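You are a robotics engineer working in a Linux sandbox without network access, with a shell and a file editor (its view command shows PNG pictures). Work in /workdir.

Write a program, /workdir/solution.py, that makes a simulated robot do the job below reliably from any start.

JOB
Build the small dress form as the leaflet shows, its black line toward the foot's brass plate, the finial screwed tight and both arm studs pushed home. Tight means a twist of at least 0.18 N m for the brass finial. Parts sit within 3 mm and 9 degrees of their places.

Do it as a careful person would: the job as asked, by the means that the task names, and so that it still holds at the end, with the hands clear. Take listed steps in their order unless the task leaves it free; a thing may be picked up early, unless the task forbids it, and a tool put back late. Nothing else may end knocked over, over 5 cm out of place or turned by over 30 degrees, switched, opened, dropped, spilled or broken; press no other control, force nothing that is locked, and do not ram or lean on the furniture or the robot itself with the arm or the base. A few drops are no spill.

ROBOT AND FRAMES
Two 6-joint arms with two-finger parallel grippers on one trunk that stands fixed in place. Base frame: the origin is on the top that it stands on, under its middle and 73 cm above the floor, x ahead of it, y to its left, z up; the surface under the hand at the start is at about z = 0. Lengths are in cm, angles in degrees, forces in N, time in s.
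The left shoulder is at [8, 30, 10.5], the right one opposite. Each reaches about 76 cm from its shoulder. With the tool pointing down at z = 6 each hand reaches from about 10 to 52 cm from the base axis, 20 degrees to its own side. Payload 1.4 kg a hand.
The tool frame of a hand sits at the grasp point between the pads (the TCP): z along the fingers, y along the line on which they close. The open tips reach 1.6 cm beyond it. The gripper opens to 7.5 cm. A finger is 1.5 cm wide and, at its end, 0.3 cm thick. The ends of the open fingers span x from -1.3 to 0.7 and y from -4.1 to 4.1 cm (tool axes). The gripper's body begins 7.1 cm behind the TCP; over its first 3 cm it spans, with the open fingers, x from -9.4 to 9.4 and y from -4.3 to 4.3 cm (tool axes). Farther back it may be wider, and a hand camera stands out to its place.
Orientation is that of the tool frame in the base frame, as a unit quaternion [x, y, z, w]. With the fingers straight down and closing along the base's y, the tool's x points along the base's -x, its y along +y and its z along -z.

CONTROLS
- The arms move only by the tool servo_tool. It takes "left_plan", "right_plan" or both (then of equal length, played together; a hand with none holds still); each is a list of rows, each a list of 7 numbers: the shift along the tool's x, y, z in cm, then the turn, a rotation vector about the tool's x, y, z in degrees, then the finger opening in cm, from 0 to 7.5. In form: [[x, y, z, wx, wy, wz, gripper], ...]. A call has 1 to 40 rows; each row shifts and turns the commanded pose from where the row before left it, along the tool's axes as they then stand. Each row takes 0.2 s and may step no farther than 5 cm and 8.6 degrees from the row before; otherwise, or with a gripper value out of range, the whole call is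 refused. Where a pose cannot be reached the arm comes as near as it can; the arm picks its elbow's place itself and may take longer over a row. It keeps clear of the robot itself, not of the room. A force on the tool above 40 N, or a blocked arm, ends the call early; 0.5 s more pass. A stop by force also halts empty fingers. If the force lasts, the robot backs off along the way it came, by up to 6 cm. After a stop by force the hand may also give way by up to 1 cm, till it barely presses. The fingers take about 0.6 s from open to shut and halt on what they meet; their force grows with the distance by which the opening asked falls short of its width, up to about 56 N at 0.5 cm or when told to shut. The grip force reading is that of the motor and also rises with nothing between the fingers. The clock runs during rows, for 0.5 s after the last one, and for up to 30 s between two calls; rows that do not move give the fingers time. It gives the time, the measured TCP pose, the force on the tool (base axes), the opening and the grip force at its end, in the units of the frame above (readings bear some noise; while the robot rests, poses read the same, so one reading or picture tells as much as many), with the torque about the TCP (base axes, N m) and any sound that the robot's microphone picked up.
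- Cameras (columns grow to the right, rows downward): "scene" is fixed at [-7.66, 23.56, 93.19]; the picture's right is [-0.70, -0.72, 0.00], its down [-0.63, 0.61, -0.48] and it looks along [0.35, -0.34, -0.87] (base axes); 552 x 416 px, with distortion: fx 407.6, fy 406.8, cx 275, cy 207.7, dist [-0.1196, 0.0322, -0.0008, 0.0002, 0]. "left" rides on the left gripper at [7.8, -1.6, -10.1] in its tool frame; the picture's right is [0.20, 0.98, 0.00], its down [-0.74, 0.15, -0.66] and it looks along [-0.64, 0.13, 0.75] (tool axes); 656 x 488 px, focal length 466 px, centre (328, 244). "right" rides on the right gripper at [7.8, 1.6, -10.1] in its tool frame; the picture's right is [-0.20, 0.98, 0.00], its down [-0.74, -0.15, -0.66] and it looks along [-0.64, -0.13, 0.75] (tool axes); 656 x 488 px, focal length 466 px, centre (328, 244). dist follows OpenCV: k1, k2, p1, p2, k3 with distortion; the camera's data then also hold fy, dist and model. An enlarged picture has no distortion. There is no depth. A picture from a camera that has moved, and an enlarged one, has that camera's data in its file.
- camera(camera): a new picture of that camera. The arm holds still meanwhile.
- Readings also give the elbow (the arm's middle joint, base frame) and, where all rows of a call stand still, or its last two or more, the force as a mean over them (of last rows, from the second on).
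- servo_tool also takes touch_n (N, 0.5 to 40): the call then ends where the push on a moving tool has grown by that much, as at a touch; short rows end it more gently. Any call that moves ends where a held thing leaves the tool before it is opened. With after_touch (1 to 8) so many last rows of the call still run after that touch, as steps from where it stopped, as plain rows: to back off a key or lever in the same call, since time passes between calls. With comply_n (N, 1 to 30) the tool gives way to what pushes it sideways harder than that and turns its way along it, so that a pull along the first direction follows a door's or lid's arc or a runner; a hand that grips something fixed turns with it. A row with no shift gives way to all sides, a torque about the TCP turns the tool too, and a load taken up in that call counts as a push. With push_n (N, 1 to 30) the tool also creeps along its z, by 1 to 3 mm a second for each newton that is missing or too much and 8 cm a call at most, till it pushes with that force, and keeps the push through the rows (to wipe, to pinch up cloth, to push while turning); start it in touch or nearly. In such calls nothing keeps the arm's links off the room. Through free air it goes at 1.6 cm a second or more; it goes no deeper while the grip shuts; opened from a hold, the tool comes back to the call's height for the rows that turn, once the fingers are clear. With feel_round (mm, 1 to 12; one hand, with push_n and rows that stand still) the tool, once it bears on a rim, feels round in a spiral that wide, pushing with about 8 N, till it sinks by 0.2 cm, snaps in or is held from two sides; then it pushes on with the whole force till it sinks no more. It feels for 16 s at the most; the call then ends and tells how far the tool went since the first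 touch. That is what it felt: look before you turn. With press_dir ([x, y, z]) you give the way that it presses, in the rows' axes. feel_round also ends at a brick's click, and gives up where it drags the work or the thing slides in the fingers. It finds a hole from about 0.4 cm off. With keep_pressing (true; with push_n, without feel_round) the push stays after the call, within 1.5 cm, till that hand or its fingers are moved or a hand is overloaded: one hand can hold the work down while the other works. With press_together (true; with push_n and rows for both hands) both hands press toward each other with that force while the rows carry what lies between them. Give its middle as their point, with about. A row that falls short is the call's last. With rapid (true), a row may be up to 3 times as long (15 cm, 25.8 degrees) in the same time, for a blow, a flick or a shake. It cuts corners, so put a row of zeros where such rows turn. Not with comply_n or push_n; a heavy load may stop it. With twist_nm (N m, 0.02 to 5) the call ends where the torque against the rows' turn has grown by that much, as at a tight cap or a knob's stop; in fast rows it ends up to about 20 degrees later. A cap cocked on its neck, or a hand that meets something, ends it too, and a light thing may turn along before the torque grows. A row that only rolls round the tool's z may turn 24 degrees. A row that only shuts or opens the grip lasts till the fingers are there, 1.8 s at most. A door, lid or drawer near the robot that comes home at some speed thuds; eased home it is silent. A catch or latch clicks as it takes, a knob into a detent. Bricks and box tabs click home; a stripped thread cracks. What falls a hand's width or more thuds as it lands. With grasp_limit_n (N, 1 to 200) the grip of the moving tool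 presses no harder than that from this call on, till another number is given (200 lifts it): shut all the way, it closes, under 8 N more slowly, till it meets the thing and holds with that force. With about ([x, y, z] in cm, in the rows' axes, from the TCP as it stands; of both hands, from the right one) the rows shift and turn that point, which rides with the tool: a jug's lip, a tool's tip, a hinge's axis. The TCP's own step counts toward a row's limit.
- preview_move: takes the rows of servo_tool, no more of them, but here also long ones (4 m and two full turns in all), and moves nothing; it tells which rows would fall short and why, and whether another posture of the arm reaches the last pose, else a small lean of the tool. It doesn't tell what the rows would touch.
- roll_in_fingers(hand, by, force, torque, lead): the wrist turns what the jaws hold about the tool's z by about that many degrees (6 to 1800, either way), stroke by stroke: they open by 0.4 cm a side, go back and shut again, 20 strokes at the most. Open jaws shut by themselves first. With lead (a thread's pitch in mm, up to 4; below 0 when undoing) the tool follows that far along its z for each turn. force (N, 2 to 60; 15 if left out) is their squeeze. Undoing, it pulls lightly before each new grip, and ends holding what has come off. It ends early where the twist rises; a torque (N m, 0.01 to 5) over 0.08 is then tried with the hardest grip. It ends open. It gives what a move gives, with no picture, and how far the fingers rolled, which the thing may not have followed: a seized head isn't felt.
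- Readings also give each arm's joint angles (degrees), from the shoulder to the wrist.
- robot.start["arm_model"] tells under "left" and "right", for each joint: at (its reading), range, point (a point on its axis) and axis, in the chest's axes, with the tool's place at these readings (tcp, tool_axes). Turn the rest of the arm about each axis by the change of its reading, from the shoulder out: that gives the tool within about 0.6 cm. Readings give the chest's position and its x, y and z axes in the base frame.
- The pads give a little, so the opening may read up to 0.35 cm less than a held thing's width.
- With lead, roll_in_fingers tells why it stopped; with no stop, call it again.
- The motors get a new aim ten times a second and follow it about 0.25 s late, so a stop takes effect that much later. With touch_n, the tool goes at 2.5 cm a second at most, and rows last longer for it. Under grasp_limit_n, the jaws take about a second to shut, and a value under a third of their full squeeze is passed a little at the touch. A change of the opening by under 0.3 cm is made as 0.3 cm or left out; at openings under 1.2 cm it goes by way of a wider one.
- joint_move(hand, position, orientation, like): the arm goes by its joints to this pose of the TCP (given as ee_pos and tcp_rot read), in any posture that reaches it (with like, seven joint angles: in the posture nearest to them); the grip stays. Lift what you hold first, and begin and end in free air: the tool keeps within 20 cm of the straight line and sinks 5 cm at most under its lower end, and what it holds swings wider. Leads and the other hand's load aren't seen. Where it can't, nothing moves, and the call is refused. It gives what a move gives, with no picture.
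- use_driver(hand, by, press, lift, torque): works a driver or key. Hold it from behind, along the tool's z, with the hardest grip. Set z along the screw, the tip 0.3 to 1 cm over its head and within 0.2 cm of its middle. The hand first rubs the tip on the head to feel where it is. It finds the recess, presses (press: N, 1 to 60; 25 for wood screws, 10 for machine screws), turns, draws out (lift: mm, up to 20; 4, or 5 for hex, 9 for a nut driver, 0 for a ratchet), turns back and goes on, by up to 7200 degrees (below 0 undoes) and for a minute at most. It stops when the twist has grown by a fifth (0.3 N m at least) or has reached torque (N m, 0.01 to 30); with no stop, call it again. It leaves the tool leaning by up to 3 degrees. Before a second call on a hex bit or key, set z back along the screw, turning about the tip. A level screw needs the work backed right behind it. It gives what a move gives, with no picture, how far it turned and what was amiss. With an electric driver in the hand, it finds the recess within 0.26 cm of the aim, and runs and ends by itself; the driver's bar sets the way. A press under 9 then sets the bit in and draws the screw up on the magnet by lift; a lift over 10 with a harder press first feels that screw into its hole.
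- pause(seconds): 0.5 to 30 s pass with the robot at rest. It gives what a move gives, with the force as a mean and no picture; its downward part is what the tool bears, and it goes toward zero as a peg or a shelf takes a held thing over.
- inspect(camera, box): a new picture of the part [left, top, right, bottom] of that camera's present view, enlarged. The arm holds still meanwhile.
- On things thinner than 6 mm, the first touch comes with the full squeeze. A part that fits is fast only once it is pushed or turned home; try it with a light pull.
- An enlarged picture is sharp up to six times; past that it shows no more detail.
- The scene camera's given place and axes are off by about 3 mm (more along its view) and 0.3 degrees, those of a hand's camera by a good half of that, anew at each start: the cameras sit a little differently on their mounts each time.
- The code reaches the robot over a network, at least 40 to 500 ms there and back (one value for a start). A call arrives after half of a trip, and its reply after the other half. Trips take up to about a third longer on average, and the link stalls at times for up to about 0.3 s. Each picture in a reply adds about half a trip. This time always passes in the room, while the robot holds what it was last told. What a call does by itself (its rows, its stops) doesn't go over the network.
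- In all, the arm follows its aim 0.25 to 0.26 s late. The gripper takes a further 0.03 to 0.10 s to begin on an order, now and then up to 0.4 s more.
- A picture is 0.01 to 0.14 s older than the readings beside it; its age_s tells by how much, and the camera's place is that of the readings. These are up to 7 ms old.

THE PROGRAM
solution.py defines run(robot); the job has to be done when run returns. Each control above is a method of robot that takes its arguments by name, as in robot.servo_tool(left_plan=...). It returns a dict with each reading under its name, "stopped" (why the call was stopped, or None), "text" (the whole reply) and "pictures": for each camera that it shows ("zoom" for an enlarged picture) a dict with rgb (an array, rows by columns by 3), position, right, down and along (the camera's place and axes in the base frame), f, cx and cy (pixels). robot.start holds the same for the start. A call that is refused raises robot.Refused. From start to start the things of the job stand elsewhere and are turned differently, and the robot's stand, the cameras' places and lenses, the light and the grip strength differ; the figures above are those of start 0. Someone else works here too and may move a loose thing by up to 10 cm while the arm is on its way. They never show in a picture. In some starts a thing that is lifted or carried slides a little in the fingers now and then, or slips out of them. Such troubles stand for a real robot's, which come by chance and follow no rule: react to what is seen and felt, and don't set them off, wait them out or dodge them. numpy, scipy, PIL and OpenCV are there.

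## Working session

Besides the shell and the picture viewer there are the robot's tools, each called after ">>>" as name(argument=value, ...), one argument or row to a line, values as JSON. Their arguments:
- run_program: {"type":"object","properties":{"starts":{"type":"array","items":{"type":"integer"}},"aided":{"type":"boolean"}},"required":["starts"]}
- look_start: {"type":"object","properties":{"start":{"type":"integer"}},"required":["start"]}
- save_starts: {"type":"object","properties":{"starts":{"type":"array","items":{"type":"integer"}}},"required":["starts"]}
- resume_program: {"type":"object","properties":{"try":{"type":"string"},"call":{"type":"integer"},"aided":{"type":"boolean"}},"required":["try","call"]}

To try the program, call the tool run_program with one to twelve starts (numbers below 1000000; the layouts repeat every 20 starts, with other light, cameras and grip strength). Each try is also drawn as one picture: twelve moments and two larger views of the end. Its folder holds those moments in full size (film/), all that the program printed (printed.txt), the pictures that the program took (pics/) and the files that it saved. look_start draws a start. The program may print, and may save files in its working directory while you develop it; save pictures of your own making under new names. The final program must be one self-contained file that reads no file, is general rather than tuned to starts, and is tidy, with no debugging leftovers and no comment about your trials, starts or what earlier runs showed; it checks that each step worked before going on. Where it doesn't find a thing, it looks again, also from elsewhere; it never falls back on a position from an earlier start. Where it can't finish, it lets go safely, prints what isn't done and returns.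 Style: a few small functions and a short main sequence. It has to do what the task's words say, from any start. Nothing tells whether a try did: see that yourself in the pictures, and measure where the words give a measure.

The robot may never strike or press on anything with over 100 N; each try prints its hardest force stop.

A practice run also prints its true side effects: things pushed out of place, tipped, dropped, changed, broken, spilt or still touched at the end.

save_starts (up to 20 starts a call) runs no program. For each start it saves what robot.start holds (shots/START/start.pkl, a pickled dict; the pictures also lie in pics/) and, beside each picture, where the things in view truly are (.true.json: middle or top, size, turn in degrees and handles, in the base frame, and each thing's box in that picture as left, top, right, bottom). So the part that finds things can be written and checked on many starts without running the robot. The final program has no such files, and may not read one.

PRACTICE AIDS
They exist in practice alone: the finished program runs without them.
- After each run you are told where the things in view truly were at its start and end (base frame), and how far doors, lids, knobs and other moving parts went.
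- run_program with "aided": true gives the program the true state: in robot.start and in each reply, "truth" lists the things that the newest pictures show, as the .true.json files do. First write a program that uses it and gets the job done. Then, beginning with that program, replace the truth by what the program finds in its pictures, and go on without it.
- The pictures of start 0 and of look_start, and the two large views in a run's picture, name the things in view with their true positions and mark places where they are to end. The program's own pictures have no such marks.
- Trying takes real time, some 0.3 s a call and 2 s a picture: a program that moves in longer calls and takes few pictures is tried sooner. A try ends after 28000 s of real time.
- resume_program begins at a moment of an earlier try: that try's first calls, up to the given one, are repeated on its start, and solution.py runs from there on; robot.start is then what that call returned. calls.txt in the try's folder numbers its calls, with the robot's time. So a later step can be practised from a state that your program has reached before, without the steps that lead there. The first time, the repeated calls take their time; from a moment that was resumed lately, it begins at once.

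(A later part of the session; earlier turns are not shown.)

```bash
cd /workdir; cat src/see.py src/find.py
```

```text
# ---------------------------------------------------------------- seeing

FAINT = 0.015
Fit = namedtuple("Fit", "pose score seen")


class View:
    """A picture, its camera's pose and what stands in its way."""

    def __init__(self, picture, blocked=None):
        axes = Rotation.from_matrix(np.c_[picture["right"], picture["down"], picture["along"]]).as_matrix()
        self.camera = pose(picture["position"], axes)
        self.rgb, self.blocked = picture["rgb"], blocked
        self.f, self.centre = picture["f"], np.array([picture["cx"], picture["cy"]]) - 0.5
        self.bend = picture.get("dist", (0, 0))

    @property
    def eye(self):
        return self.camera[:3, 3]

    def project(self, points):
        local = (points - self.eye) @ self.camera[:3, :3]
        flat = local[..., :2] / np.maximum(local[..., 2:], 0.1)
        square = np.minimum((flat**2).sum(-1, keepdims=True), 1.5)
        return self.centre + self.f * flat * (1 + self.bend[0] * square + self.bend[1] * square**2)

    def on_level(self, pixels, z):
        rays = np.c_[(pixels - self.centre) / self.f, np.ones(len(pixels))] @ self.camera[:3, :3].T
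        return self.eye + rays * (z - self.eye[2]) / np.minimum(rays[:, 2:], -1e-3)

    def scale(self, point):
        """Pixels per cm at a point."""
        return self.f / max((point - self.eye) @ self.camera[:3, 2], 1)

    def frames(self, points, margin=3):
        pixels = self.project(points)
        return ((pixels > margin) & (pixels < np.array(self.rgb.shape[1::-1]) - 1 - margin)).all(-1)

    def shows(self, points, skip=()):
        seen = self.frames(points)
        if seen.any():
            seen[seen] = sample(self.rgb, self.project(points[seen])).any(1)
        if self.blocked and seen.any():
            seen[seen] = ~self.blocked(self.eye, points[seen], skip)
        return seen


def sample(image, pixels):
    pixels = np.asarray(pixels, "f4")
    found = cv2.remap(image, pixels.reshape(len(pixels), -1, 2), None, cv2.INTER_LINEAR, borderMode=cv2.BORDER_CONSTANT)
    return found.reshape(pixels.shape[:-1] + image.shape[2:])


class Edges:
    """Colour gradients of a view round some points, at about a given number of pixels per cm."""

    def __init__(self, view, points, reach, detail):
        native = view.scale(points.mean(0))
        pixels, size = view.project(points), np.array(view.rgb.shape[1::-1])
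        self.corner = np.clip(pixels.min(0) - reach * native, 0, size - 40).astype(int)
        far = np.clip(pixels.max(0) + reach * native, self.corner + 40, size).astype(int)
        self.view, self.zoom, self.scale = view, min(detail / native, 1.0), min(detail, native)
        patch = view.rgb[self.corner[1]:far[1], self.corner[0]:far[0]].astype("f4")
        patch = cv2.GaussianBlur(cv2.resize(patch, None, fx=self.zoom, fy=self.zoom, interpolation=cv2.INTER_AREA), (0, 0), 1)
        level = cv2.GaussianBlur(patch.mean(2), (0, 0), 4)[..., None] + 30
        patch = patch @ np.array([[0.33, 1, -0.7], [0.33, 0, 1.4], [0.33, -1, -0.7]], "f4")
        self.dx, self.dy = (cv2.Sobel(patch, -1, k, 1 - k) / 8 / level for k in (1, 0))

    def project(self, points):
        return (self.view.project(points) - self.corner + 0.5) * self.zoom - 0.5

    def normals(self, points, along):
        step = self.project(points + 0.01 * along) - self.project(points)
        return step[:, ::-1] * [1, -1] / (np.linalg.norm(step, axis=1, keepdims=True) + 1e-12)

    @staticmethod
    def across(dx, dy, nx, ny):
        """The part of the gradient that runs clearly along a normal."""
        return np.maximum(np.linalg.norm(dx * nx + dy * ny, axis=-1) - np.linalg.norm(dx * ny - dy * nx, axis=-1), 0)

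    @cached_property
    def by_direction(self):
        maps = [self.across(self.dx, self.dy, np.cos(a), np.sin(a)).astype("f4") for a in np.arange(12) * np.pi / 12]
        maps = [m / (m + FAINT) for m in maps]
        return np.array([m - 0.7 * cv2.blur(m, (11, 11)) for m in maps])

    def slide(self, points, along, reach):
        """The shift in the picture that lays an outline best on the edges, with its score."""
        r = int(reach * self.scale) + 1
        maps = np.pad(self.by_direction, ((0, 0), (r, r), (r, r)))
        normals = self.normals(points, along)
        directions = np.round(np.arctan2(normals[:, 1], normals[:, 0]) * 12 / np.pi).astype(int) % 12
        pixels = np.clip(self.project(points).round(), 0, np.array(self.dx.shape[1::-1]) - 1).astype(int)
        score = sum(maps[k, y:y + 2 * r + 1, x:x + 2 * r + 1] for k, (x, y) in zip(directions, pixels)) / len(points)
        shifts = np.mgrid[-r:r + 1, -r:r + 1][::-1].reshape(2, -1).T
        score = score.ravel() * (1 - 0.1 * (shifts**2).sum(1) / r**2)
        return score.max(), shifts[score.argmax()]

    def nearest(self, pixels, normals, width):
        """For each outline point, how far along its normal the likeliest edge lies (cm) and how clear that is."""
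        steps = np.arange(-int(4 * width * self.scale) - 4, int(4 * width * self.scale) + 5) / 2
        at = pixels[:, None] + steps[:, None] * normals[:, None]
        slope = self.across(sample(self.dx, at), sample(self.dy, at), *normals.T[..., None, None])
        before, here, after = slope[:, :-2], slope[:, 1:-1], slope[:, 2:]
        offset = (steps[1:-1] + 0.25 * (after - before) / np.maximum(2 * here - before - after, 1e-9)) / self.scale
        clear = here / (here + FAINT) * (here > np.maximum(before, after)) * np.exp(-0.5 * (offset / width)**2)
        best = np.arange(len(pixels)), clear.argmax(1)
        return offset[best].clip(-1, 1), clear[best]


def nudge(place, pivot, step):
    """A pose shifted by step[:3] and turned by step[3:] about a point."""
    return pose(pivot + step[:3], turn(step[3:])) @ pose(-pivot) @ place


def visible_outline(view, mesh, place, skip, density=1.0):
    points, along = mesh.outline(apply(inv(place), view.eye)[0], int(density * mesh.count))
    points, along = apply(place, points), along @ place[:3, :3].T
    seen = view.shows(points, skip)
    return points[seen], along[seen], seen.sum() / max(len(seen), 1)


def search(view, mesh, guesses, reach, spread, skip=(), pivot=None, detail=12):
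    """Slide each guessed pose over the picture; returns (score, pose) for each, best first."""
    outlines = [(guess, *visible_outline(view, mesh, guess, skip, 0.6)[:2]) for guess in guesses]
    outlines = [outline for outline in outlines if len(outline[1]) >= 15]
    if not outlines:
        return []
    edges, found = Edges(view, np.vstack([outline[1] for outline in outlines]), reach + 0.5, detail), []
    for guess, points, along in outlines:
        score, shift = edges.slide(points, along, reach)
        middle = points.mean(0)
        about = middle if pivot is None else pivot
        moved = [apply(nudge(np.eye(4), about, step), middle)[0] for step in 0.01 * np.diag(spread)]
        moves = (edges.project(np.array(moved)) - edges.project(middle)).T / 0.01
        found.append((score, nudge(guess, about, np.linalg.pinv(moves) @ shift * spread)))
    return sorted(found, key=lambda item: -item[0])


def refine(views, mesh, guess, spread, skip=()):
    """Pull a pose onto the pictures' edges; spread is how far off it may be (cm and degrees, base axes)."""
    spread, state, pivot, place = np.array(spread, float), np.zeros(6), None, guess
    for detail, widths in ((12, (0.25, 0.2, 0.15, 0.1)), (30, (0.1, 0.07, 0.05)), (45, (0.04, 0.04, 0.04))):
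        sights = []
        for view in views:
            points, along, seen = visible_outline(view, mesh, place, skip)
            if len(points) >= 15:
                edges = Edges(view, points, 1, detail)
                sights.append((edges, apply(inv(place), points), edges.normals(points, along), seen))
                pivot = points.mean(0) if pivot is None else pivot
        if not sights:
            return Fit(guess, 0.0, 0.0)
        for width in widths:
            places = np.array([nudge(guess, pivot, s * spread) for s in state + 0.01 * np.eye(7, 6, -1)])
            stiffness, pull, scores = np.eye(6), -state, []
            for edges, local, normals, _ in sights:
                pixels = edges.project(apply(places, local))
                moves = ((pixels[1:] - pixels[0]) * normals).sum(-1).T / 0.01 / edges.scale
                offset, clear = edges.nearest(pixels[0], normals, max(width, 0.7 / edges.scale))
                weighed = moves.T * clear**2 * 60 / len(clear) / width**2
                stiffness, pull = stiffness + weighed @ moves, pull + weighed @ offset
                scores.append(clear)
            state = state + np.linalg.solve(stiffness, pull)
        place = nudge(guess, pivot, state * spread)
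    return Fit(place, np.concatenate(scores).mean(), max(sight[3] for sight in sights))


def fit(views, mesh, guesses, reach, spread, skip=(), **how):
    starts = search(views[0], mesh, guesses, reach, spread, skip, **how)
    fits = [refine(views, mesh, start, spread, skip) for score, start in starts[:3] if score > 0.75 * starts[0][0]]
    return max(fits, key=lambda found: found.score, default=Fit(guesses[0], 0.0, 0.0))


# ---------------------------------------------------------------- finding things

SLICES = ("hem plate", "hip", "waist", "rib", "bust", "shoulder")
LINED = SLICES[1:]
ROUND = ("stem", "neck", "neck plate", "finial")
STUDS = ("stud 1", "stud 2")
# Lightness, warmth and greenness against the table's.
TINTS = {"foot": (-0.6, 0.3, 0), "holder": (-0.1, 0.25, 0), "stem": (-0.8, 0.63, -0.06), "neck": (-0.05, 0.25, 0),
         "hem plate": (-0.4, 0.75, -0.03), "neck plate": (-0.6, 0.68, 0), "finial": (-0.45, 1.0, 0.32),
         **dict.fromkeys(LINED, (0.05, 0.55, 0.05))}
TINT_SPREAD = np.array([0.3, 0.17, 0.065])
DIM_EDGED = ("foot", "holder", "stem", "finial")
ON_TABLE = (3, 3, 0.2, 0.6, 0.6, 12)


def tint(rgb):
    return np.log(rgb + 5.0) @ np.array([[1 / 3, 1, -0.5], [1 / 3, 0, 1], [1 / 3, -1, -0.5]])


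def table_tint(view):
    tints = tint(view.rgb[::8, ::8].reshape(-1, 3))
    tints = tints[tints[:, 0] > 4]
    return np.median(tints[tints[:, 1] <= np.percentile(tints[:, 1], 4) + 0.13], 0)


def upright(position, heading):
    return pose(np.asarray(position) * [1, 1, 0], rot(2, heading))


def find_leaflet(view):
    """The leaflet is the bright face with print all over it."""
    grey = view.rgb.mean(2).astype("f4")
    paper = cv2.morphologyEx(grey, cv2.MORPH_CLOSE, np.ones((5, 5)))
    ink = np.argwhere((grey < 0.8 * paper) & (np.log(paper + 5) > table_tint(view)[0] + 0.25))[:, ::-1]
    ink = view.on_level(ink[::len(ink) // 1500 + 1], 13)
    ink = ink[view.shows(ink)]
    middle = ink[cdist(ink, ink).clip(0, 25).sum(1).argmin()]
    facing = np.degrees(np.arctan2(middle[1], middle[0])) - 90
    guesses = upright(middle, facing + np.arange(-75, 76, 3))
    for reach in (14, 3):
        guesses = [place for _, place in search(view, MESHES["leaflet"], guesses, reach, ON_TABLE, detail=2)]
    return fit([view], MESHES["leaflet"], guesses[:8], 1.5, ON_TABLE)


def blobs(view, known):
    """Middles and radii of the patches on the table that are not of its colour."""
    grid = np.moveaxis(np.mgrid[-6:76:0.4, -80:80:0.4, 1:2], 0, -1)[:, :, 0]
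    colours = sample(view.rgb, view.project(grid))
    warmth = tint(cv2.GaussianBlur(colours.astype("f4"), (0, 0), 0.8))[..., 1] - table_tint(view)[1]
    seen = view.shows(grid[::2, ::2].reshape(-1, 3)).reshape(grid[::2, ::2].shape[:2])
    seen = (cv2.resize(seen.astype("u1"), grid.shape[1::-1]) > 0) & colours.any(-1)
    table = cv2.morphologyEx((seen & (warmth < 0.13)).astype("u1"), cv2.MORPH_OPEN, np.ones((5, 5)))
    if not table.any():
        return []
    top = cv2.fillConvexPoly(0 * table, cv2.convexHull(cv2.findNonZero(table)), 1)
    other = cv2.morphologyEx(top & seen & (warmth > 0.15), cv2.MORPH_CLOSE, np.ones((5, 5)))
    depth = 0.4 * cv2.GaussianBlur(cv2.distanceTransform(other, cv2.DIST_L2, 5), (0, 0), 1)
    peaks = (depth > 0.6) & (depth == cv2.dilate(depth, np.ones((7, 7)))) & (free_space(known, grid) > 1)
    found = []
    for radius, *middle in sorted(np.c_[depth[peaks], grid[peaks]].tolist(), reverse=True):
        if all(np.linalg.norm(middle - before) > size + radius for before, size in found):
            found.append((np.array(middle), radius))
    return found


def tint_miss(view, name, place):
    """How far the colour inside a thing's outline is from what it should be, in spreads."""
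    points = visible_outline(view, MESHES[name], place, (name,))[0]
    colour = np.median(sample(view.rgb, view.project(0.8 * points + 0.2 * points.mean(0))), 0)
    return np.linalg.norm((tint(colour) - table_tint(view) - TINTS[name]) / TINT_SPREAD)


def line_vote(view, name, place):
    """1 if the black line shows where this pose has it, -1 if that side is bare, 0 if it cannot be seen."""
    front = SHAPES[name][0][:-2, 36]
    heights = np.linspace(0.25, front[-1, 2] - 0.25, 20)
    line = np.c_[0 * heights, np.interp(heights, front[:, 2], front[:, 1]), heights]
    sight = apply(inv(place), view.eye) - line
    normals = np.cross([1, 0, 0], np.gradient(line, axis=0))
    facing = (normals * sight).sum(1) / np.linalg.norm(normals, axis=1) / np.linalg.norm(sight, axis=1)
    line = line[(facing * view.scale(place[:3, 3]) > 4.5) & (facing > 0.2) & view.shows(apply(place, line), (name,))
                & ~MESHES[name].hides(sight[0] + line[0], line)]
    if len(line) < 7:
        return 0
    across = np.linspace(-0.8, 0.8, 33)
    band = apply(place, line[:, None] + np.c_[across, 0.05 * across**2, 0 * across])
    profile = sample(view.rgb, view.project(band)).mean((0, 2))
    dip = (1 - profile[7:-7] / (np.minimum(profile[:-14], profile[14:]) + 1)).max()
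    dev_options([(dip, Fit(0, len(line), 0))])  #dev
    return int(dip > 0.18) - int(dip < 0.06)


def identify(view, name, middle):
    """The best fit of a thing that stands near a point, turned any way."""
    mesh = MESHES["full holder" if name == "holder" else name]
    guesses = upright(middle, [0] if name in ROUND else np.arange(0, 360, 12))
    starts = search(view, mesh, guesses, 1.5 + 0.6 * BLOCKS[name][0][3], ON_TABLE, (name,), detail=8)
    turns = pose(rotation=rot(2, [0] if name in ROUND else [-4, 0, 4]))
    guesses = [place @ by for _, place in starts[:3] for by in turns] or guesses
    found = fit([view], mesh, guesses, 0.7, ON_TABLE, (name,))
    if found.score < 0.3 or found.seen < 0.5:
        return found._replace(score=0.0)
    miss = max(tint_miss(view, name, found.pose) - 2, 0)
    return found._replace(score=found.score + 0.1 * ((name in DIM_EDGED) - miss + found.seen - 1))


def sightings(view, known):
    """For each patch on the table, the name and fit of the thing that explains it best."""
    found = []
    for middle, radius in blobs(view, known):
        options = {name: identify(view, name, middle) for name in TINTS
                   if 0.35 * BLOCKS[name][0][3] < radius < BLOCKS[name][0][3] + 2}
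        if options:
            found.append(max(options.items(), key=lambda option: option[1].score))
            dev_options(options.items())  #dev
    return found
```

```bash
cd /workdir; cat src/calib.py src/survey.py src/hand.py
```

```text
# ---------------------------------------------------------------- calibration

ERROR_SPREAD = np.array([0.7, 0.7, 0.9, 2.5, 2.5, 2.5, 1.2, 0.8, 0.25])


def calibrate_mount(arm, views):
    """Where the camera really sits on the hand, from the open fingers in its pictures."""
    views = [copy(view) for view in views]
    for view in views:
        view.camera, view.blocked = arm.given_mount, lambda eye, points, skip: points[:, 2] < -5
    guesses = pose(np.outer([0, -0.3, 0.3, -0.6, 0.6], arm.given_mount[:3, 2]))
    fingers = fit(views, Mesh(finger_solids(arm.width)), guesses, 0.7, (0.25, 0.25, 0.25, 0.02, 0.02, 0.02))
    dev_log("mount", arm.hand, fingers.score, fingers.pose[:3, 3])  #dev
    if fingers.score > 0.35:
        arm.mount = inv(fingers.pose) @ arm.given_mount


def sight_misses(errors, arm, sights):
    misses = [errors / ERROR_SPREAD]
    for q, points, seen in sights:
        expected = apply(inv(arm.tool_at(q, errors) @ arm.mount), points)
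        miss = (expected - seen * expected[:, 2:] / seen[:, 2:])[:, :2] / (0.1 + 0.005 * seen[:, 2:])
        misses.append(miss.ravel() * np.sqrt(3 / len(points)))
    return np.concatenate(misses)


class Calibration:
    """Finds an arm's joint errors from hand pictures of the things at their known places."""

    def __init__(self, arm):
        self.arm, self.sights, self.doubt = arm, [], np.diag(ERROR_SPREAD**2)

    def add(self, view):
        arm = self.arm
        things = {name: place for name, place in arm.places.items() if name != "leaflet"}
        view.camera = arm.tool_at(view.q) @ arm.mount
        maybe = [arm.errors, *RANDOM.multivariate_normal(arm.errors, self.doubt, 10 if self.sights[1:] else 40)]
        guesses = [view.camera @ inv(arm.tool_at(view.q, errors) @ arm.mount) for errors in maybe]
        found = fit([view], joined(things), guesses, 3, (0.7, 0.7, 0.7, 2, 2, 2), tuple(things),
                    pivot=view.eye, detail=6)
        dev_log("sight", arm.hand, found.score, found.seen)  #dev
        points = visible_outline(view, joined(things), found.pose, tuple(things), 0.1)[0]
        if found.score < 0.38 or len(points) < 10:
            return
        sights = self.sights + [(view.q, apply(inv(found.pose), points), apply(inv(view.camera), points))]
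        solution = least_squares(sight_misses, arm.errors, args=(arm, sights))
        dev_log(" cost", solution.cost, solution.x)  #dev
        if solution.cost < 12 + 4 * len(sights):
            self.sights, arm.errors, self.doubt = sights, solution.x, inv(solution.jac.T @ solution.jac)


def viewpoints(arm, count=6000):
    """Tool poses, well clear of everything, from which the hand's camera looks at the table."""
    azimuth, out = RANDOM.uniform(-110, 110, count), RANDOM.uniform(12, 55, count)
    spots = (BASE[arm.hand] + rot(2, azimuth)[:, :, 0] * out[:, None]) * [1, 1, 0]
    spots[:, 2] = RANDOM.uniform(9, 28, count)
    tools = tool_pose(spots, azimuth + RANDOM.uniform(-115, 115, count), RANDOM.uniform(-35, 45, count))
    return tools[arm.fits(tools, room=3.5, opening=7.5)]


def in_frame(arm, tools, points, steep=0.0):
    """For each tool pose and point, whether the hand's camera has the point in the open part of its picture."""
    cameras = tools @ arm.mount
    x, y, z = np.moveaxis(apply(inv(cameras), points), -1, 0)
    above = (cameras[:, 2, 3:] - points[:, 2]) / np.sqrt(x**2 + y**2 + z**2)
    return (np.abs(x) < 0.55 * z) & (y > -0.42 * z) & (y < -0.08 * z) & (z < 60) & (above > steep)


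def calibrate(arm, wanted=6):
    arm.jaws(7.5)
    calibration, visited = Calibration(arm), [arm.q]
    calibrate_mount(arm, [arm.look()])
    tools = viewpoints(arm)
    things = np.array([place[:3, 3] for name, place in arm.places.items() if name in TINTS])
    counts = in_frame(arm, tools, things).sum(1)
    tools = tools[counts >= min(3, counts.max())]
    views, failed = [], []
    while len(calibration.sights) < wanted and len(views) < 2 * wanted + 2:
        tool = tools[cdist(arm.joints(tools)[0], visited).min(1).argsort()[int(0.93 * len(tools))]]
        visited.append(arm.joints(tool)[0])
        arm.travel(tool)
        views.append(arm.look())
        if len(views) == 2:
            calibrate_mount(arm, views)
        calibration.add(views[-1])
    if len(calibration.sights) < 3:
        raise Trouble(f"the {arm.hand} hand's camera does not make out the things on the table")
    dev_log("calibrated", arm.hand, len(views), arm.errors)  #dev


# ---------------------------------------------------------------- looking round

def enter(cell, view, names, seen):
    """Add a view's sightings to those so far, and give each thing the best one that no other has claimed."""
    for name in names:
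        cell.places.pop(name, None)
    for name, found in sightings(view, cell.places):
        ray = view.eye - found.pose[:3, 3]
        if found.score > 0.48 and ray[2] > 0.42 * np.linalg.norm(ray):
            seen.append((name, found))
            dev_log("seen", name, found.score, found.pose[:3, 3], quiet=True)  #dev
    for name, found in sorted(seen, key=lambda item: -item[1].score):
        if name in names and name not in cell.places and free_space(cell.places, found.pose[:3, 3], RACKED) > 0.5:
            cell.places[name] = upright(found.pose[:3, 3], heading_of(found.pose))
    if "holder" in names and "holder" in cell.places:
        cell.places.update({name: cell.places["holder"] @ at for name, at in RACKED.items()})


def clear_in(view, points):
    """Whether a view shows the table all round each point."""
    around = points[:, None] + [(x, y, 0) for x in (-3, 0, 3) for y in (-3, 0, 3)]
    return view.shows(around.reshape(-1, 3)).reshape(-1, 9).all(1)


class Search:
    """Looks for things all over the table; the arms keep off the places not yet seen while any are missing."""

    def __init__(self, cell, names):
        self.cell, self.names, self.seen, self.unseen = cell, names, [], TABLE_CELLS

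    @property
    def missing(self):
        return [name for name in self.names if name not in self.cell.places]

    def cross_off(self, done):
        self.unseen = self.unseen[~done & (free_space(self.cell.places, self.unseen) > 1)]
        roomy = (free_space(self.cell.places, self.unseen) > 4) & (free_space({}, self.unseen) > 12)
        tops = np.where(roomy & ("holder" in self.missing), 26, 3)
        for arm in self.cell.arms:
            arm.hazards = np.c_[self.unseen[:, :2], tops] if self.missing else []

    def from_above(self):
        shown = self.cell.scene.shows(self.unseen)
        if shown.any():
            enter(self.cell, self.cell.overview(self.unseen[shown]), self.names, self.seen)
        self.cross_off(clear_in(self.cell.scene, self.unseen))

    def from_above_again(self, rounds=3):
        for _ in range(rounds):
            if self.missing:
                for arm in self.cell.arms:
                    stand_aside(arm, self.cell.scene.eye, self.unseen[~self.cell.scene.shows(self.unseen)])
                self.from_above()

    def from_hands(self, looks=24):
        for look in range(looks):
            if not self.missing:
                return
            arm = self.cell.arms[look // 2 % 2]
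            rest(arm.other)
            tools = viewpoints(arm)
            covered = in_frame(arm, tools, self.unseen, steep=0.55)
            if not covered.any():
                self.unseen = self.unseen if look % 4 else TABLE_CELLS
                continue
            among = cdist(self.unseen, [place[:3, 3] for place in self.cell.places.values()]).min(1)
            best = (covered @ (np.exp(-among / 15) / (1 + 4 * self.cell.scene.shows(self.unseen)))).argmax()
            arm.travel(tools[best])
            arm.jaws(7.5)
            enter(self.cell, arm.look(), self.missing, [])
            dev_log("hand search", arm.hand, len(self.unseen), covered[best].sum(), self.missing)  #dev
            self.cross_off(covered[best])
        if self.missing:
            raise Trouble("cannot find: " + ", ".join(self.missing))


def survey(cell):
    """Find everything and calibrate both arms."""
    leaflet = find_leaflet(cell.scene)
    if leaflet.score < 0.5:
        raise Trouble("cannot find the leaflet")
    cell.places["leaflet"] = leaflet.pose
    hunt = Search(cell, list(TINTS))
    hunt.from_above()
    for arm in cell.arms:
        arm.anchor()
        rise(arm)
    hunt.from_above_again()
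    dev_log("missing", hunt.missing)  #dev
    for arm in cell.arms:
        rest(arm.other)
        calibrate(arm)
    hunt.from_hands()
    corners = [place[:2, 3] for place in cell.places.values()] + [base[:2] for base in BASE.values()]
    cell.top = cv2.convexHull(np.array(corners, "f4"))


# ---------------------------------------------------------------- taking and setting down

WEIGHTS = {"foot": 11.5, "column": 3.0, "hip": 0.8, "finial": 0.8}
NEAR = (0.8, 0.8, 0.2, 0.6, 0.6, 4)
IN_HAND = (0.2, 0.2, 0.2, 1.5, 1.5, 1.5)
Grip = namedtuple("Grip", "arm grasp opening cost")


class Lost(Trouble):
    """A thing is not where it was believed to be."""

    def __init__(self, name):
        super().__init__(f"the {name} is not where it was")
        self.name = name


def up(height):
    return pose(np.multiply.outer(height, [0, 0, 1]))


def backed(tool, distance=6.0):
    return tool @ up(-distance)


def nearby(view, place, turns=(0,), depths=(0, -0.8, 0.8)):
    """Guesses round a pose: nearer, farther and turned."""
    ray = (place[:3, 3] - view.eye) / np.linalg.norm(place[:3, 3] - view.eye)
    return [nudge(place, place[:3, 3], np.r_[depth * ray * [1, 1, 0], 0, 0, by]) for depth in depths for by in turns]


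def company(places, name):
    """The things that sit together with this one on the holder or the foot, their carrier first."""
    for carrier in ("holder", "foot"):
        if carrier in places:
            group = [other for other in places if np.hypot(*(places[other] - places[carrier])[:2, 3]) < 5.5]
            if name in group:
                return [carrier, *(other for other in group if other != carrier)]
    return [name]


def locate(arm, name):
    """Measure a thing's place with the hand's camera, together with what it sits on or carries."""
    view, group = arm.look(), company(arm.places, name)
    before = arm.places[group[0]]
    within = {member: inv(before) @ arm.places[member] for member in group}
    guesses = nearby(view, before, (0,) if group[0] in ROUND else (0, -8, 8))
    found = fit([view], joined(within), guesses, 2, NEAR, group)
    dev_fit(view, name, found, joined(within), group)  #dev
    dev_log("locate", NF[0], name, found.score, found.seen, found.pose[:3, 3] - before[:3, 3], rotvec(found.pose @ inv(before)), quiet=True)  #dev
    if found.score + 0.1 * (group[0] in DIM_EDGED) < 0.45:
        raise Lost(group[0])
    level = pose(found.pose[:3, 3], rot(2, rotvec(found.pose @ inv(before))[2]) @ before[:3, :3])
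    arm.places.update({member: level @ at for member, at in within.items()})
    return view


def check_hold(arm):
    """Measure how the load sits in the fingers."""
    view = arm.look()
    tool = arm.tool_at(view.q)
    found = fit([view], MESHES[arm.held], nearby(view, tool @ arm.hold, depths=(0, -0.4, 0.4)), 1, IN_HAND, (arm.held,))
    dev_fit(view, arm.held, found)  #dev
    dev_log("hold", NF[0], arm.held, found.score, found.seen, arm.width, found.pose[:3, 3] - (tool @ arm.hold)[:3, 3], rotvec(found.pose @ inv(tool @ arm.hold)), quiet=True)  #dev
    if found.score > 0.4:
        arm.hold = inv(tool) @ found.pose


def take(grip, name, lift=6.0):
    arm = grip.arm
    rest(arm.other)
    arm.jaws(grip.opening)
    arm.travel(backed(arm.places[name] @ grip.grasp))
    locate(arm, name)
    tool = arm.places[name] @ grip.grasp
    arm.go((backed(tool, 5), 0, 2))
    arm.trim()
    arm.go((backed(tool, 1.5), 0, 4))
    arm.trim()
    arm.go((tool, 0, 4))
    dev_log("at", (inv(tool) @ arm.tool)[:3, 3], rotvec(inv(tool) @ arm.tool), arm.bias, quiet=True)  #dev
    arm.jaws(0)
    arm.held, arm.hold, arm.weight = name, inv(arm.tool) @ arm.places.pop(name), WEIGHTS.get(name, 0.3)
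    arm.hold[1, 3] = inv(grip.grasp)[1, 3]
    arm.force[2] = -arm.weight
    arm.go((up(1) @ tool, 0, 4), (up(lift) @ tool, 0, 5))
    check_hold(arm)


def let_go(arm, opening, place):
    arm.jaws(opening)
    arm.places[arm.held] = place
    arm.force[2] += arm.weight
    arm.held, arm.weight = None, 0.0


def set_down(grip, place):
    arm, name = grip.arm, grip.arm.held
    tool = place @ inv(arm.hold)
    arm.travel(up(6) @ tool)
    arm.go((up(1.5) @ tool, 0, 4))
    arm.trim()
    arm.go((tool, 0, 4), (up(-0.1) @ tool, (0, 0, -arm.weight - 1), 3))
    let_go(arm, grip.opening, upright((arm.tool @ arm.hold)[:3, 3], heading_of(arm.tool @ arm.hold)))
    arm.go((backed(tool), 0, 5))
    locate(arm, name)
```

```bash
cd /workdir; cat src/plan.py src/job.py src/dv.py src/x13.py src/x14.py tools/b.sh tools/sim.py tools/off.py
```

```text
# ---------------------------------------------------------------- choosing grips and spots

GRIP_HEIGHTS = {"foot": 3.4, "stem": 2.6, "finial": 2.4, "hip": 2.2, "bust": 2.1, "rib": 2.2, "hem plate": 1.72,
                "neck plate": 1.72}


def grasp_of(name, heading, tilt, lean=0, behind=0.0, height=None):
    """A tool pose in a thing's frame, with the pads across its middle or some way behind that."""
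    height = height or GRIP_HEIGHTS.get(name, 1.9) + (BLOCKS[name][0][3] + 1) * abs(np.sin(np.radians(lean)))
    back = rot(2, heading)[:, 0] * (behind + np.sin(np.radians(tilt)))
    return tool_pose([0, BLOCKS[name][0][1], height] - back, heading, tilt, lean)


def headings_of(name):
    return range(0, 360, 30 if name in ROUND else 180 if name in SLICES else 90)


def opening_for(name):
    return 6.0 if name == "foot" else min(2 * BLOCKS[name][0][3] + 2.5, 7.5)


def table_grips(cell, name):
    slants = [(tilt, 0) for tilt in (0, 20, 40, -25)]
    if name in SLICES:
        slants += [(tilt, lean) for tilt in (0, 35) for lean in (-16, -8, 8, 16)]
    return [Grip(arm, grasp_of(name, heading, tilt, lean), opening_for(name), 1 + abs(tilt) / 100 + abs(lean) / 6)
            for arm in cell.arms for heading in headings_of(name) for tilt, lean in slants]


def strain(arm, tools, opening, skip, least=0.3):
    """How awkward each row of tool poses is; infinite where one is out of reach or meets something."""
    q, reach = arm.joints(tools)
    reach, room = reach.min(1), np.zeros(len(tools))
    good = reach > 4
    if good.any():
        room[good] = arm.room(q[good].reshape(-1, 6), opening, skip, low=True, alone=True).reshape(good.sum(), -1).min(1)
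    return np.where(room > least, (1 - reach / 15).clip(0) + (1 - room / 1.5).clip(0), np.inf)


def grip_cost(grip, name, places):
    tools = places @ grip.grasp
    stages = np.stack([tools, backed(tools, 3), backed(tools), up(6) @ tools], 1)
    return grip.cost + strain(grip.arm, stages, grip.opening, (name,))


def free_spots(cell, name, count=250):
    """Places for a thing on the part of the table that the things themselves stood on."""
    spots = np.c_[RANDOM.uniform((12, -50), (50, 50), (4000, 2)), np.zeros(4000)]
    spots = spots[[cv2.pointPolygonTest(cell.top, tuple(spot[:2]), True) > 3 for spot in spots]]
    spots = spots[free_space(cell.places, spots, (name,)) > BLOCKS[name][0][2] + 1.5][:count]
    return upright(spots, RANDOM.uniform(0, 360, len(spots)))


def next_move(cell, name, spots, ends):
    """The grip and spot that begin the easiest way over the table to a spot with a low end cost.

    The first spot is where the thing stands; None means that it had best stay there."""
    if ends[0] < ends.min() + 1:
        return None
    grips = table_grips(cell, name)
    costs, remaining = np.array([grip_cost(grip, name, spots) for grip in grips]) / 2, ends
    for _ in range(4):
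        onward = (costs + remaining)[:, 1:]
        remaining = np.minimum(ends, (costs + onward.min(1, keepdims=True)).min(0))
    if np.isinf(remaining[0]):
        raise Trouble(f"no way to take the {name}")
    best = (costs[:, 0] + onward.min(1)).argmin()
    dev_log("move", name, grips[best].arm.hand, grips[best].cost, remaining[0], ends[0], spots[1 + onward[best].argmin()][:2, 3], quiet=True)  #dev
    return (grips[best], spots[1 + onward[best].argmin()]) if remaining[0] < ends[0] else None


def bring(cell, name, end_cost, targets=()):
    """Hand a thing over the table until its place has a low end cost."""
    for _ in range(6):
        spots = np.array([cell.places[name], *targets, *free_spots(cell, name)])
        move = next_move(cell, name, spots, end_cost(spots))
        if move is None:
            return
        take(move[0], name)
        set_down(*move)
    raise Trouble(f"the {name} does not get to a good place")


# ---------------------------------------------------------------- fitting parts together

def mate(arm, mouth, inward, lean=8.0, reach=1.2, push=2.5, side=(1, 1)):
    """Start a square peg in its slot: lean one corner in, slide it into the slot's corner and straighten.

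    inward is 1 when the arm holds the peg and -1 when it holds the slot."""
    corner = np.array([side[0], 0.85 * side[1], 0])
    leaning = lean * np.array([-1.15 * side[1], 0.85 * side[0], 0])

    def at(slide, share, height=0.0, twist=0.0):
        return mouth @ pose(inward * slide * corner + [0, 0, height], turn(share * leaning + [0, 0, twist])) @ inv(arm.hold)

    down = np.array([0, 0, -push])
    arm.go((at(-0.25, 1, 0.9), 0, 3))
    arm.trim()
    for leg in ([(at(-0.25, 1), 0, 4), (at(-0.25, 1), down, 2)],
                [(at(reach - 0.25, 1), down, 8)],
                [(at(reach / 2, 1, -0.1, 3), down, 2), (at(reach / 3, 1, -0.2, -3), down, 3), (at(reach / 5, 0.8, -0.3), down, 2)],
                [(at(0, 0.3, -0.4, 2), down, 3), (at(0, 0, -0.6, -2), down, 3), (at(0, 0, -1.2), down, 3)]):
        arm.go(*leg)
        dev_log("  mate", (inv(mouth) @ arm.tool @ arm.hold)[:3, 3], rotvec(inv(mouth) @ arm.tool @ arm.hold), quiet=True)  #dev
    return -(inv(mouth) @ arm.tool @ arm.hold)[2, 3]


def column_grips(cell):
    return [Grip(arm, grasp_of("column", heading, tilt, height=height), 4.5, height / 3 + tilt / 50)
            for arm in cell.arms for heading in headings_of("column")
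            for tilt, height in ((58, 4.6), (58, 7), (66, 6.5), (66, 9), (76, 9), (76, 12))]


def column_cost(grip, feet):
    tools = feet[:, None] @ up(np.array([1.4, 3.4, 9])) @ grip.grasp
    return strain(grip.arm, np.concatenate([tools, backed(tools[:, :1])], 1), grip.opening, ("column", "foot"))
import pickle,time
from PIL import Image
np.set_printoptions(precision=2,suppress=True,linewidth=200)
NAMES={'black foot':'foot','turned stem':'stem','brass finial':'finial','dress form leaflet':'leaflet','parts holder':'holder'}
def tname(t): return NAMES.get(t['name'],t['name'].replace(' section',''))
def tpose(t):
    n=tname(t);return pose(t['centre'],rot(2,t['yaw']))@pose([0,.2 if n=='bust' else 0,-t['size'][2]/2])
def truths(r): return {tname(t):tpose(t) for t in r.get('truth',[]) if 'stud' not in t['name']}
def tr(r,n): return [(t['centre'],t['yaw'],t['tilt']) for t in r.get('truth',[]) if tname(t)==n]
def extra(r): return [l for l in r['text'].split('\n') if not l.startswith(('left_','right_','chest','t:','left joints','right joints','stops so far'))]
def dev_reply(a):
    e=extra(a.reply)
    if e: print('   !',a.hand,a.reply.get('t'),e)
def proj(c,P):
    d=np.asarray(P,float)-c['position'];z=d@c['along'];x=d@c['right']/z;y=d@c['down']/z
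    if 'dist' in c:
        k=c['dist'];r2=x*x+y*y;g=1+k[0]*r2+k[1]*r2*r2;x,y=x*g,y*g
    return np.stack([c['cx']+c['f']*x,c['cy']+c.get('fy',c['f'])*y],-1),z
def snap(robot,name,cam,box=None,**extra):
    r=robot.camera(camera=cam) if box is None else robot.inspect(camera=cam,box=[int(b) for b in box])
    p=r['pictures'][cam if box is None else 'zoom']
    Image.fromarray(p['rgb']).save(name+'.png')
    pickle.dump(dict(cam={k:v for k,v in p.items() if k!='rgb'},r={k:v for k,v in r.items() if k!='pictures'},**extra),open(name+'.pkl','wb'))
    return r
def mount0(h):
    s=1 if h=='right' else -1
    M=np.array([[-.2*s,.98,0],[-.74,-.15*s,-.66],[-.64,-.13*s,.755]]).T
    return pose([7.8,1.6*s,-10.1],Rotation.from_matrix(M).as_matrix())
def draw(view,items,im=None,skip=None):
    im=view.rgb.copy() if im is None else im
    for mesh,P,col,*sk in items:
        pts=visible_outline(view,mesh,P,sk)[0]
        for u in view.project(pts): cv2.circle(im,tuple((u*16).round().astype(int)),14,col,-1,cv2.LINE_AA,4)
    return im
def label(im,s): cv2.putText(im,s,(4,22),0,0.7,(0,0,0),4);cv2.putText(im,s,(4,22),0,0.7,(255,255,0),2);return im
def dev_view(a,v): pass
def save_view(name,v,**extra):
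    Image.fromarray(v.rgb).save(name+'.png',compress_level=1);pickle.dump(dict({k:x for k,x in v.__dict__.items() if k not in('rgb','blocked')},**extra),open(name+'.pkl','wb'))
def load_view(name):
    v=View.__new__(View);v.__dict__.update(pickle.load(open(name+'.pkl','rb')));v.rgb=np.array(Image.open(name+'.png').convert('RGB'));v.blocked=None;return v
OPT=[]
def dev_options(o): OPT.append(sorted(o,key=lambda x:-x[1].score))
def fmt(a): return f'{a:.2f}' if isinstance(a,(float,np.floating)) else str(a)
def dev_log(*a,quiet=False):
    s=' '.join(map(fmt,a));open('log.txt','a').write(s+'\n')
    if not quiet and a[0] not in('sight',' cost','mount'): print(s)
PV=[]
def dev_preview(a,r):
    k=''.join(c for c in r['text'] if not c.isdigit())
    if k not in PV: PV.append(k);print('PREVIEW',{k:v for k,v in r.items() if k not in('truth',)})
NF=[0]
def dev_fit(view,name,f,mesh=None,skip=None):
    NF[0]+=1;im=view.rgb.copy();pts=visible_outline(view,mesh or MESHES[name],f.pose,skip or (name,))[0]
    for u in view.project(pts): cv2.circle(im,tuple((u*16).round().astype(int)),12,(255,0,255),-1,cv2.LINE_AA,4)
    Image.fromarray(label(im[::-1,::-1].copy(),f'{NF[0]} {name} {f.score:.2f}')).save(f'f{NF[0]:03}.jpg',quality=88)
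TRUE={};RAW={};CALLS=[0];STATE=None
class Spy:
    def __init__(s,robot): s.r=robot;s.start=robot.start;s.Refused=robot.Refused;s.note(robot.start)
    def note(s,r):
        TRUE.update(truths(r));RAW.update({tname(t):t for t in r.get('truth',[])})
    def __getattr__(s,k):
        def g(**kw):
            CALLS[0]+=1;r=getattr(s.r,k)(**kw);s.note(r);return r
        return g
KEEP=('errors','mount','given_mount','held','hold','weight','bias','force','command','posture','opening')
def checkpoint(c,tag):
    st=dict(calls=CALLS[0],cell={k:v for k,v in c.__dict__.items() if k not in('robot','left','right','arms','scene')},arms=[{k:getattr(a,k) for k in KEEP} for a in c.arms],reply={k:v for k,v in c.left.reply.items() if k!='pictures'})
    pickle.dump(st,open(f'ck_{tag.replace(" ","_")}.pkl','wb'));dev_log('CK',tag,CALLS[0],c.left.reply['t'],quiet=True)
def start(robot):
    r=Spy(robot)
    if STATE is None: return Cell(r)
    import base64;st=pickle.loads(base64.b64decode(STATE));CALLS[0]=st['calls'];r.start=st['reply'];c=Cell(r)
    c.places.update(st['cell'].pop('places'));c.__dict__.update(st['cell'])
    for a,d in zip(c.arms,st['arms']): a.__dict__.update(d)
    return c
def truly(c,*names,cams=('scene','right','left')):
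    o={}
    for cam in cams:
        for t in c.robot.camera(camera=cam).get('truth',[]):
            if tname(t) in names: o.setdefault(tname(t),(t['centre'],t['yaw'],t['tilt']))
        if len(o)==len(names): break
    return o
def run(robot):
    c=start(robot);survey(c);checkpoint(c,'survey')
    goal=upright((26,1,0),78+180*(abs(wrap(heading_of(c.places['foot'])-78))>90))
    def ends(s): d,a=gap(goal,s);return np.where((d<1.5)&(a<5),0,np.inf)
    bring(c,'foot',ends,[goal]);checkpoint(c,'foot')
    print(truly(c,'foot'),c.places['foot'][:3,3],heading_of(c.places['foot']))
def peek(arm,name,tool):
    h=heading_of(tool@pose(rotation=rot(1,180)));p=arm.places[name][:3,3]*[1,1,0]+[0,0,3]
    T=np.array([backed(tool_pose(p,h+dh,t),d) for t in(40,30,20) for d in(8,11,14) for dh in(0,15,-15)]);arm.travel(T[np.argmax(arm.fits(T,room=1.5))]);locate(arm,name)
def run(robot):
    c=start(robot);G=column_grips(c);feet=c.places['foot']@pose(rotation=rot(2,[0,180]))
    C=np.array([grip_cost(g,'column',c.places['column'][None])+column_cost(g,feet) for g in G]);i,j=np.unravel_index(C.argmin(),C.shape);g=G[i];a=g.arm
    print(a.hand,i%6,i//6%4,j,C.min());rest(a.other);a.jaws(7.5)
    peek(a,'foot',feet[j]@g.grasp);peek(a,'column',c.places['column']@g.grasp)
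    take(g,'column');mouth=c.places['foot']@pose([0,0,3.38],rot(2,180*j));a.travel(mouth@up(4)@inv(a.hold));c.mouth=mouth;checkpoint(c,'above')
    for k in range(10):
        e=np.r_[RANDOM.normal(size=2)*.1,0]*(k>1);d=mate(a,mouth@pose(e),1,side=(1,1) if k%2 else(-1,-1));dev_log(k,e,d,truly(c,'column'))
        a.go((mouth@up(2)@inv(a.hold),0,5));check_hold(a)
#!/bin/bash
# usage: b.sh xN [checkpoint.pkl]
cd /workdir; f=""; for m in kin shapes see arm world find calib survey hand plan job; do [ -f src/$m.py ] && f="$f src/$m.py"; done
cat $f src/dv.py src/$1.py > solution.py
[ -n "$2" ] && echo "STATE='$(base64 -w0 $2)'" >> solution.py && python3 -c "import pickle;print('call',pickle.load(open('$2','rb'))['calls'])"
python3 -c "import ast;ast.parse(open('solution.py').read())"
exec(open('/workdir/tools/off.py').read())
os.makedirs('/tmp/simwd',exist_ok=True)
class Kin:
    class Refused(Exception): pass
    def __init__(s):
        s.T={h:forward(h,np.array([25 if h=='left' else -25,-50,120,10,0,0.])) for h in BASE};s.w=dict(left=7.5,right=7.5);s.t=0;s.start=s.reply();s.cell=None
    def reply(s):
        r=dict(stopped=None,text='',t=round(s.t))
        for h,T in s.T.items(): r.update({h+'_ee_pos':T[:3,3],h+'_tcp_rot':Rotation.from_matrix(T[:3,:3]).as_quat(),h+'_grip_width':s.w[h]})
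        return r
    def preview_move(s,**k): return dict(text='every row is in reach')
    def servo_tool(s,**k):
        for h in BASE:
            for r in k.get(h+'_plan',[]): s.T[h]=s.T[h]@pose(r[:3],turn(r[3:6]));s.t+=.2;s.w[h]=r[6] or (s.w[h] if getattr(s.cell,h).held else s.w[h]-2.3)
        s.t+=1;return s.reply()
    def joint_move(s,**k): return s.reply()
def locate(arm,name): pass
def check_hold(arm): pass
def dev_preview(*a): pass
LOG=[]
def dev_log(*a,quiet=False): LOG.append(' '.join(map(fmt,a)))
def simcell(T):
    c=Cell.__new__(Cell);c.robot=Kin();c.robot.cell=c;c.places=dict(T)
    if 'holder' in T: c.places.update({n:T['holder']@a for n,a in RACKED.items()})
    c.left,c.right=c.arms=[Arm(c.robot,h,c.places) for h in('left','right')];c.left.other,c.right.other=c.right,c.left
    for a in c.arms: a.mount=mount0(a.hand)
    c.top=cv2.convexHull(np.array([p[:2,3] for p in T.values()]+[b[:2] for b in BASE.values()],'f4'));return c
def dev_reply(a): pass
exec(open('/workdir/tools/d2.py').read())
class Fake:
    class Refused(Exception): pass
    def __init__(s,reply): s.start=reply
def offcell(v):
    c=Cell.__new__(Cell);c.robot=Fake(v.reply);c.places={}
    c.left,c.right=c.arms=[Arm(c.robot,h,c.places) for h in('left','right')];c.left.other,c.right.other=c.right,c.left
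    v.blocked=c.blocked;c.scene=v;return c
def setview(c,v):
    for a in c.arms: a.reply=v.reply
    v.blocked=c.blocked
S18=[21,22,23,24,25,26,27,28,30,31,32,35]
def closeup(v,n,P,size=330,half=None,text=None,mesh=None):
    pts,al,_=visible_outline(v,mesh or MESHES[n],P,(n,));u=v.project(pts);m=(u.min(0)+u.max(0))/2;h=half or np.ptp(u,axis=0).max()*.6;z=size/2/h
    im=cv2.warpAffine(v.rgb,np.c_[z*np.eye(2),size/2-z*m],(size,size),flags=cv2.INTER_CUBIC)
    e=Edges(v,pts,1,45);cl=e.nearest(e.project(pts),e.normals(pts,al),max(.04,.7/e.scale))[1]
    for p,c_ in zip((u-m)*z+size/2,cl): cv2.circle(im,tuple((p*16).round().astype(int)),12,(0,255,0) if c_>.35 else (255,0,0),-1,cv2.LINE_AA,4)
    return label(im,text or n)
def handviews(s,h):
    ds=[load(f[:-4]) for f in sorted(glob.glob(f'runs/016_start{s}/{h}??.pkl'))]
    rep={}
    for k in('left','right'):
        T=forward(k,np.array([25 if k=='left' else -25,-50,120,10,0,0.]));rep.update({k+'_ee_pos':T[:3,3],k+'_tcp_rot':Rotation.from_matrix(T[:3,:3]).as_quat(),k+'_grip_width':7.5})
    v=View(ds[0]['cam']);v.reply=rep;c=offcell(v);a=getattr(c,h);c.places.update(ds[0]['places']);V=[]
    for d in ds:
        T=d['read'];a.reply=dict(rep,**{h+'_ee_pos':T[:3,3],h+'_tcp_rot':Rotation.from_matrix(T[:3,:3]).as_quat()})
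        c.robot.camera=lambda camera:dict(pictures={h:d['cam']});V.append(a.look())
    return c,a,V
def layout(s):
    T={}
    for f in glob.glob(f'shots/{s}/pics/*.true.json'):
        j=json.load(open(f));T.update(truths(dict(truth=j if isinstance(j,list) else j['things'])))
    for f in glob.glob(f'runs/018_start{s+20}/m?.pkl'): T={**pickle.load(open(f,'rb'))['truth'],**T}
    for f in glob.glob(f'runs/016_start{s}/left00.pkl'): T={**pickle.load(open(f,'rb'))['places'],**T}
    if 'leaflet' not in T: T['leaflet']=upright((61.7,-17.1 if s==16 else -10.1,0),-89)
    return T
```

```bash
cd /workdir; ls runs runs/023_start5 runs/023_start5/film v | head -150; cat runs/023_start5/log.txt | head -80
```

```text
runs:
002_start0
003_start0
004_start10
004_start12
004_start15
004_start17
004_start3
004_start4
004_start5
004_start7
005_start5
006_start5
007_start5
008_start5
009_start5
010_start5
011_start5
012_start5
013_start0
013_start18
014_start5
015_start5
016_start0
016_start18
016_start9
017_start35
018_start21
018_start22
018_start23
018_start24
018_start25
018_start26
018_start27
018_start28
018_start30
018_start31
018_start32
018_start35
019_start10
019_start5
019_start7
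020_start5
021_start5
022_start5
023_start5

runs/023_start5:
calls.txt
ck_above.pkl
f001.jpg
f002.jpg
f003.jpg
f004.jpg
f005.jpg
f006.jpg
f007.jpg
f008.jpg
f009.jpg
f010.jpg
f011.jpg
f012.jpg
f013.jpg
f014.jpg
film
film.png
log.txt
pics
printed.txt
solution.py

runs/023_start5/film:
00_0s.png
01_46s.png
02_91s.png
03_125s.png
04_153s.png
05_185s.png
06_236s.png
07_270s.png
08_307s.png
09_353s.png
10_414s.png
11_448s.png

v:
a.png
all.png
b.png
m.png
m1.png
m2.png
locate 1 foot 0.74 0.57 [0.18 0.08 0.1 ] [-0.56  0.66  0.62]
locate 2 column 0.61 0.51 [ 0.35 -0.12 -0.18] [-0.2  0.6  0.2]
locate 3 column 0.67 0.51 [-0.13  0.13  0.07] [-0.3  0.4 -0.2]
at [ 0.34 -0.12  0.03] [ 0.16  0.16 -0.32] [-0.38  0.38  0.31 -0.65 -0.46 -0.46]
hold 4 column 0.67 0.34 1.33 [ 0.51  0.06 -0.2 ] [-0.53  0.31  0.32]
CK above 174 294.10
  mate [ 0.08  0.25 -0.03] [ 9.72 -7.32  0.05]
  mate [ 0.06  0.18 -0.23] [ 10.35 -10.5   -0.33]
  mate [-0.05  0.16 -0.3 ] [ 9.22 -8.1   0.42]
  mate [-0.08  0.17 -1.67] [ 1.32 -1.71 -0.06]
0 [-0.  0.  0.] 1.67 {'column': ([24.9, 0.9, 14.4], -102.0, 2)}
hold 5 column 0.70 0.34 1.33 [ 0.09 -0.06  0.  ] [-0.52 -0.67 -0.22]
  mate [-0.06 -0.31 -0.02] [-9.62  6.53  0.2 ]
  mate [ 0.11 -0.   -0.06] [-10.81   8.52   0.65]
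  mate [ 0.03 -0.15 -0.07] [-9.13  7.49 -0.48]
  mate [ 0.08  0.01 -0.07] [0.03 0.42 0.  ]
1 [-0.  0.  0.] 0.07 {'column': ([24.9, 0.2, 16.1], -101.0, 2)}
hold 6 column 0.69 0.34 1.33 [-0.1   0.04  0.03] [-0.27 -0.81 -0.54]
  mate [0.17 0.11 0.01] [ 9.36 -6.81 -0.34]
  mate [ 0.08  0.05 -0.26] [ 9.9  -9.02 -0.8 ]
  mate [ 0.02  0.12 -0.37] [ 9.14 -7.25 -0.05]
  mate [-0.01  0.05 -1.78] [ 0.55 -0.7  -0.19]
2 [-0.01  0.    0.  ] 1.78 {'column': ([25.2, 0.5, 14.3], -102.0, 0)}
hold 7 column 0.70 0.34 1.33 [ 0.27 -0.08 -0.04] [ 0.08 -0.08 -0.02]
  mate [-0.17 -0.57 -0.02] [-10.21   6.71   0.51]
  mate [ 0.16 -0.02 -0.11] [-10.98   8.03   0.83]
  mate [ 0.08 -0.18 -0.11] [-9.3   6.57  0.02]
  mate [ 0.11 -0.02 -0.09] [ 0.57 -0.33  0.46]
3 [-0.09  0.08  0.  ] 0.09 {'column': ([24.8, 0.5, 16.1], -101.0, 1)}
hold 8 column 0.70 0.33 1.33 [-0.03  0.01  0.01] [ 0.06 -0.14 -0.26]
  mate [0.28 0.15 0.09] [ 9.32 -6.85 -0.2 ]
  mate [0.19 0.07 0.12] [10.38 -9.89 -0.47]
  mate [-0.06  0.21 -0.35] [ 9.52 -6.99  0.12]
  mate [-0.09  0.18 -1.75] [ 0.94 -0.9  -0.69]
4 [0.07 0.09 0.  ] 1.75 {'column': ([25.0, 0.6, 14.3], -102.0, 1)}
hold 9 column 0.70 0.33 1.33 [ 0.07 -0.01  0.01] [-0.16 -0.7   0.03]
  mate [-0.07 -0.33 -0.  ] [-9.4   6.87  0.02]
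  mate [-0.05 -0.07 -0.02] [-10.9    9.03   0.79]
  mate [-0.09 -0.2  -0.02] [-9.19  7.79 -0.42]
  mate [-0.09 -0.   -0.08] [0.17 0.9  0.5 ]
5 [ 0.22 -0.01  0.  ] 0.08 {'column': ([24.8, 0.1, 16.1], -101.0, 2)}
hold 10 column 0.69 0.33 1.33 [ 0.11 -0.03 -0.02] [ 0.18  0.19 -0.15]
  mate [0.16 0.13 0.19] [ 9.25 -6.72 -0.39]
  mate [-0.16 -0.22  0.25] [10.48 -8.98 -0.11]
  mate [-0.2  -0.01  0.17] [ 9.52 -6.93  0.53]
  mate [-0.22  0.   -0.08] [ 1.92 -0.35  0.72]
6 [ 0.12 -0.01  0.  ] 0.08 {'column': ([24.3, 0.8, 16.1], -100.0, 2)}
hold 11 column 0.69 0.33 1.33 [-0.18  0.06  0.03] [-0.16 -0.26  0.03]
  mate [-0.15 -0.26 -0.04] [-9.59  6.61  0.14]
  mate [ 0.01  0.25 -0.21] [-10.8   8.5   0.5]
  mate [-0.12  0.04 -0.32] [-8.96  7.11 -0.4 ]
  mate [-0.07  0.08 -1.6 ] [-0.97  0.67 -0.64]
7 [0.04 0.04 0.  ] 1.60 {'column': ([25.5, 0.2, 14.5], -102.0, 2)}
hold 12 column 0.68 0.33 1.33 [-0.09  0.04  0.03] [-0.14 -0.69 -0.64]
  mate [-0.09  0.14  0.06] [ 9.05 -6.6  -0.29]
  mate [ 0.02 -0.04 -0.3 ] [ 9.84 -9.34 -0.88]
  mate [-0.03  0.12 -0.39] [ 9.14 -7.68 -0.22]
  mate [-0.14 -0.08 -1.88] [ 0.03 -1.31 -0.15]
8 [0.03 0.07 0.  ] 1.88 {'column': ([25.3, 0.7, 14.2], -102.0, 1)}
hold 13 column 0.70 0.33 1.33 [ 0.29 -0.1  -0.06] [-0.07 -0.03 -0.14]
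  mate [-0.05 -0.33 -0.05] [-9.73  6.66  0.32]
  mate [ 0.17 -0.06 -0.08] [-10.94   8.12   0.72]
  mate [ 0.09 -0.15 -0.08] [-8.98  6.96 -0.07]
  mate [ 0.14 -0.06 -0.07] [-0.02  0.15  0.52]
9 [-0.03  0.    0.  ] 0.07 {'column': ([24.7, 0.3, 16.1], -101.0, 1)}
hold 14 column 0.70 0.33 1.33 [ 0.08 -0.03 -0.02] [ 0.19  0.24 -0.37]
```

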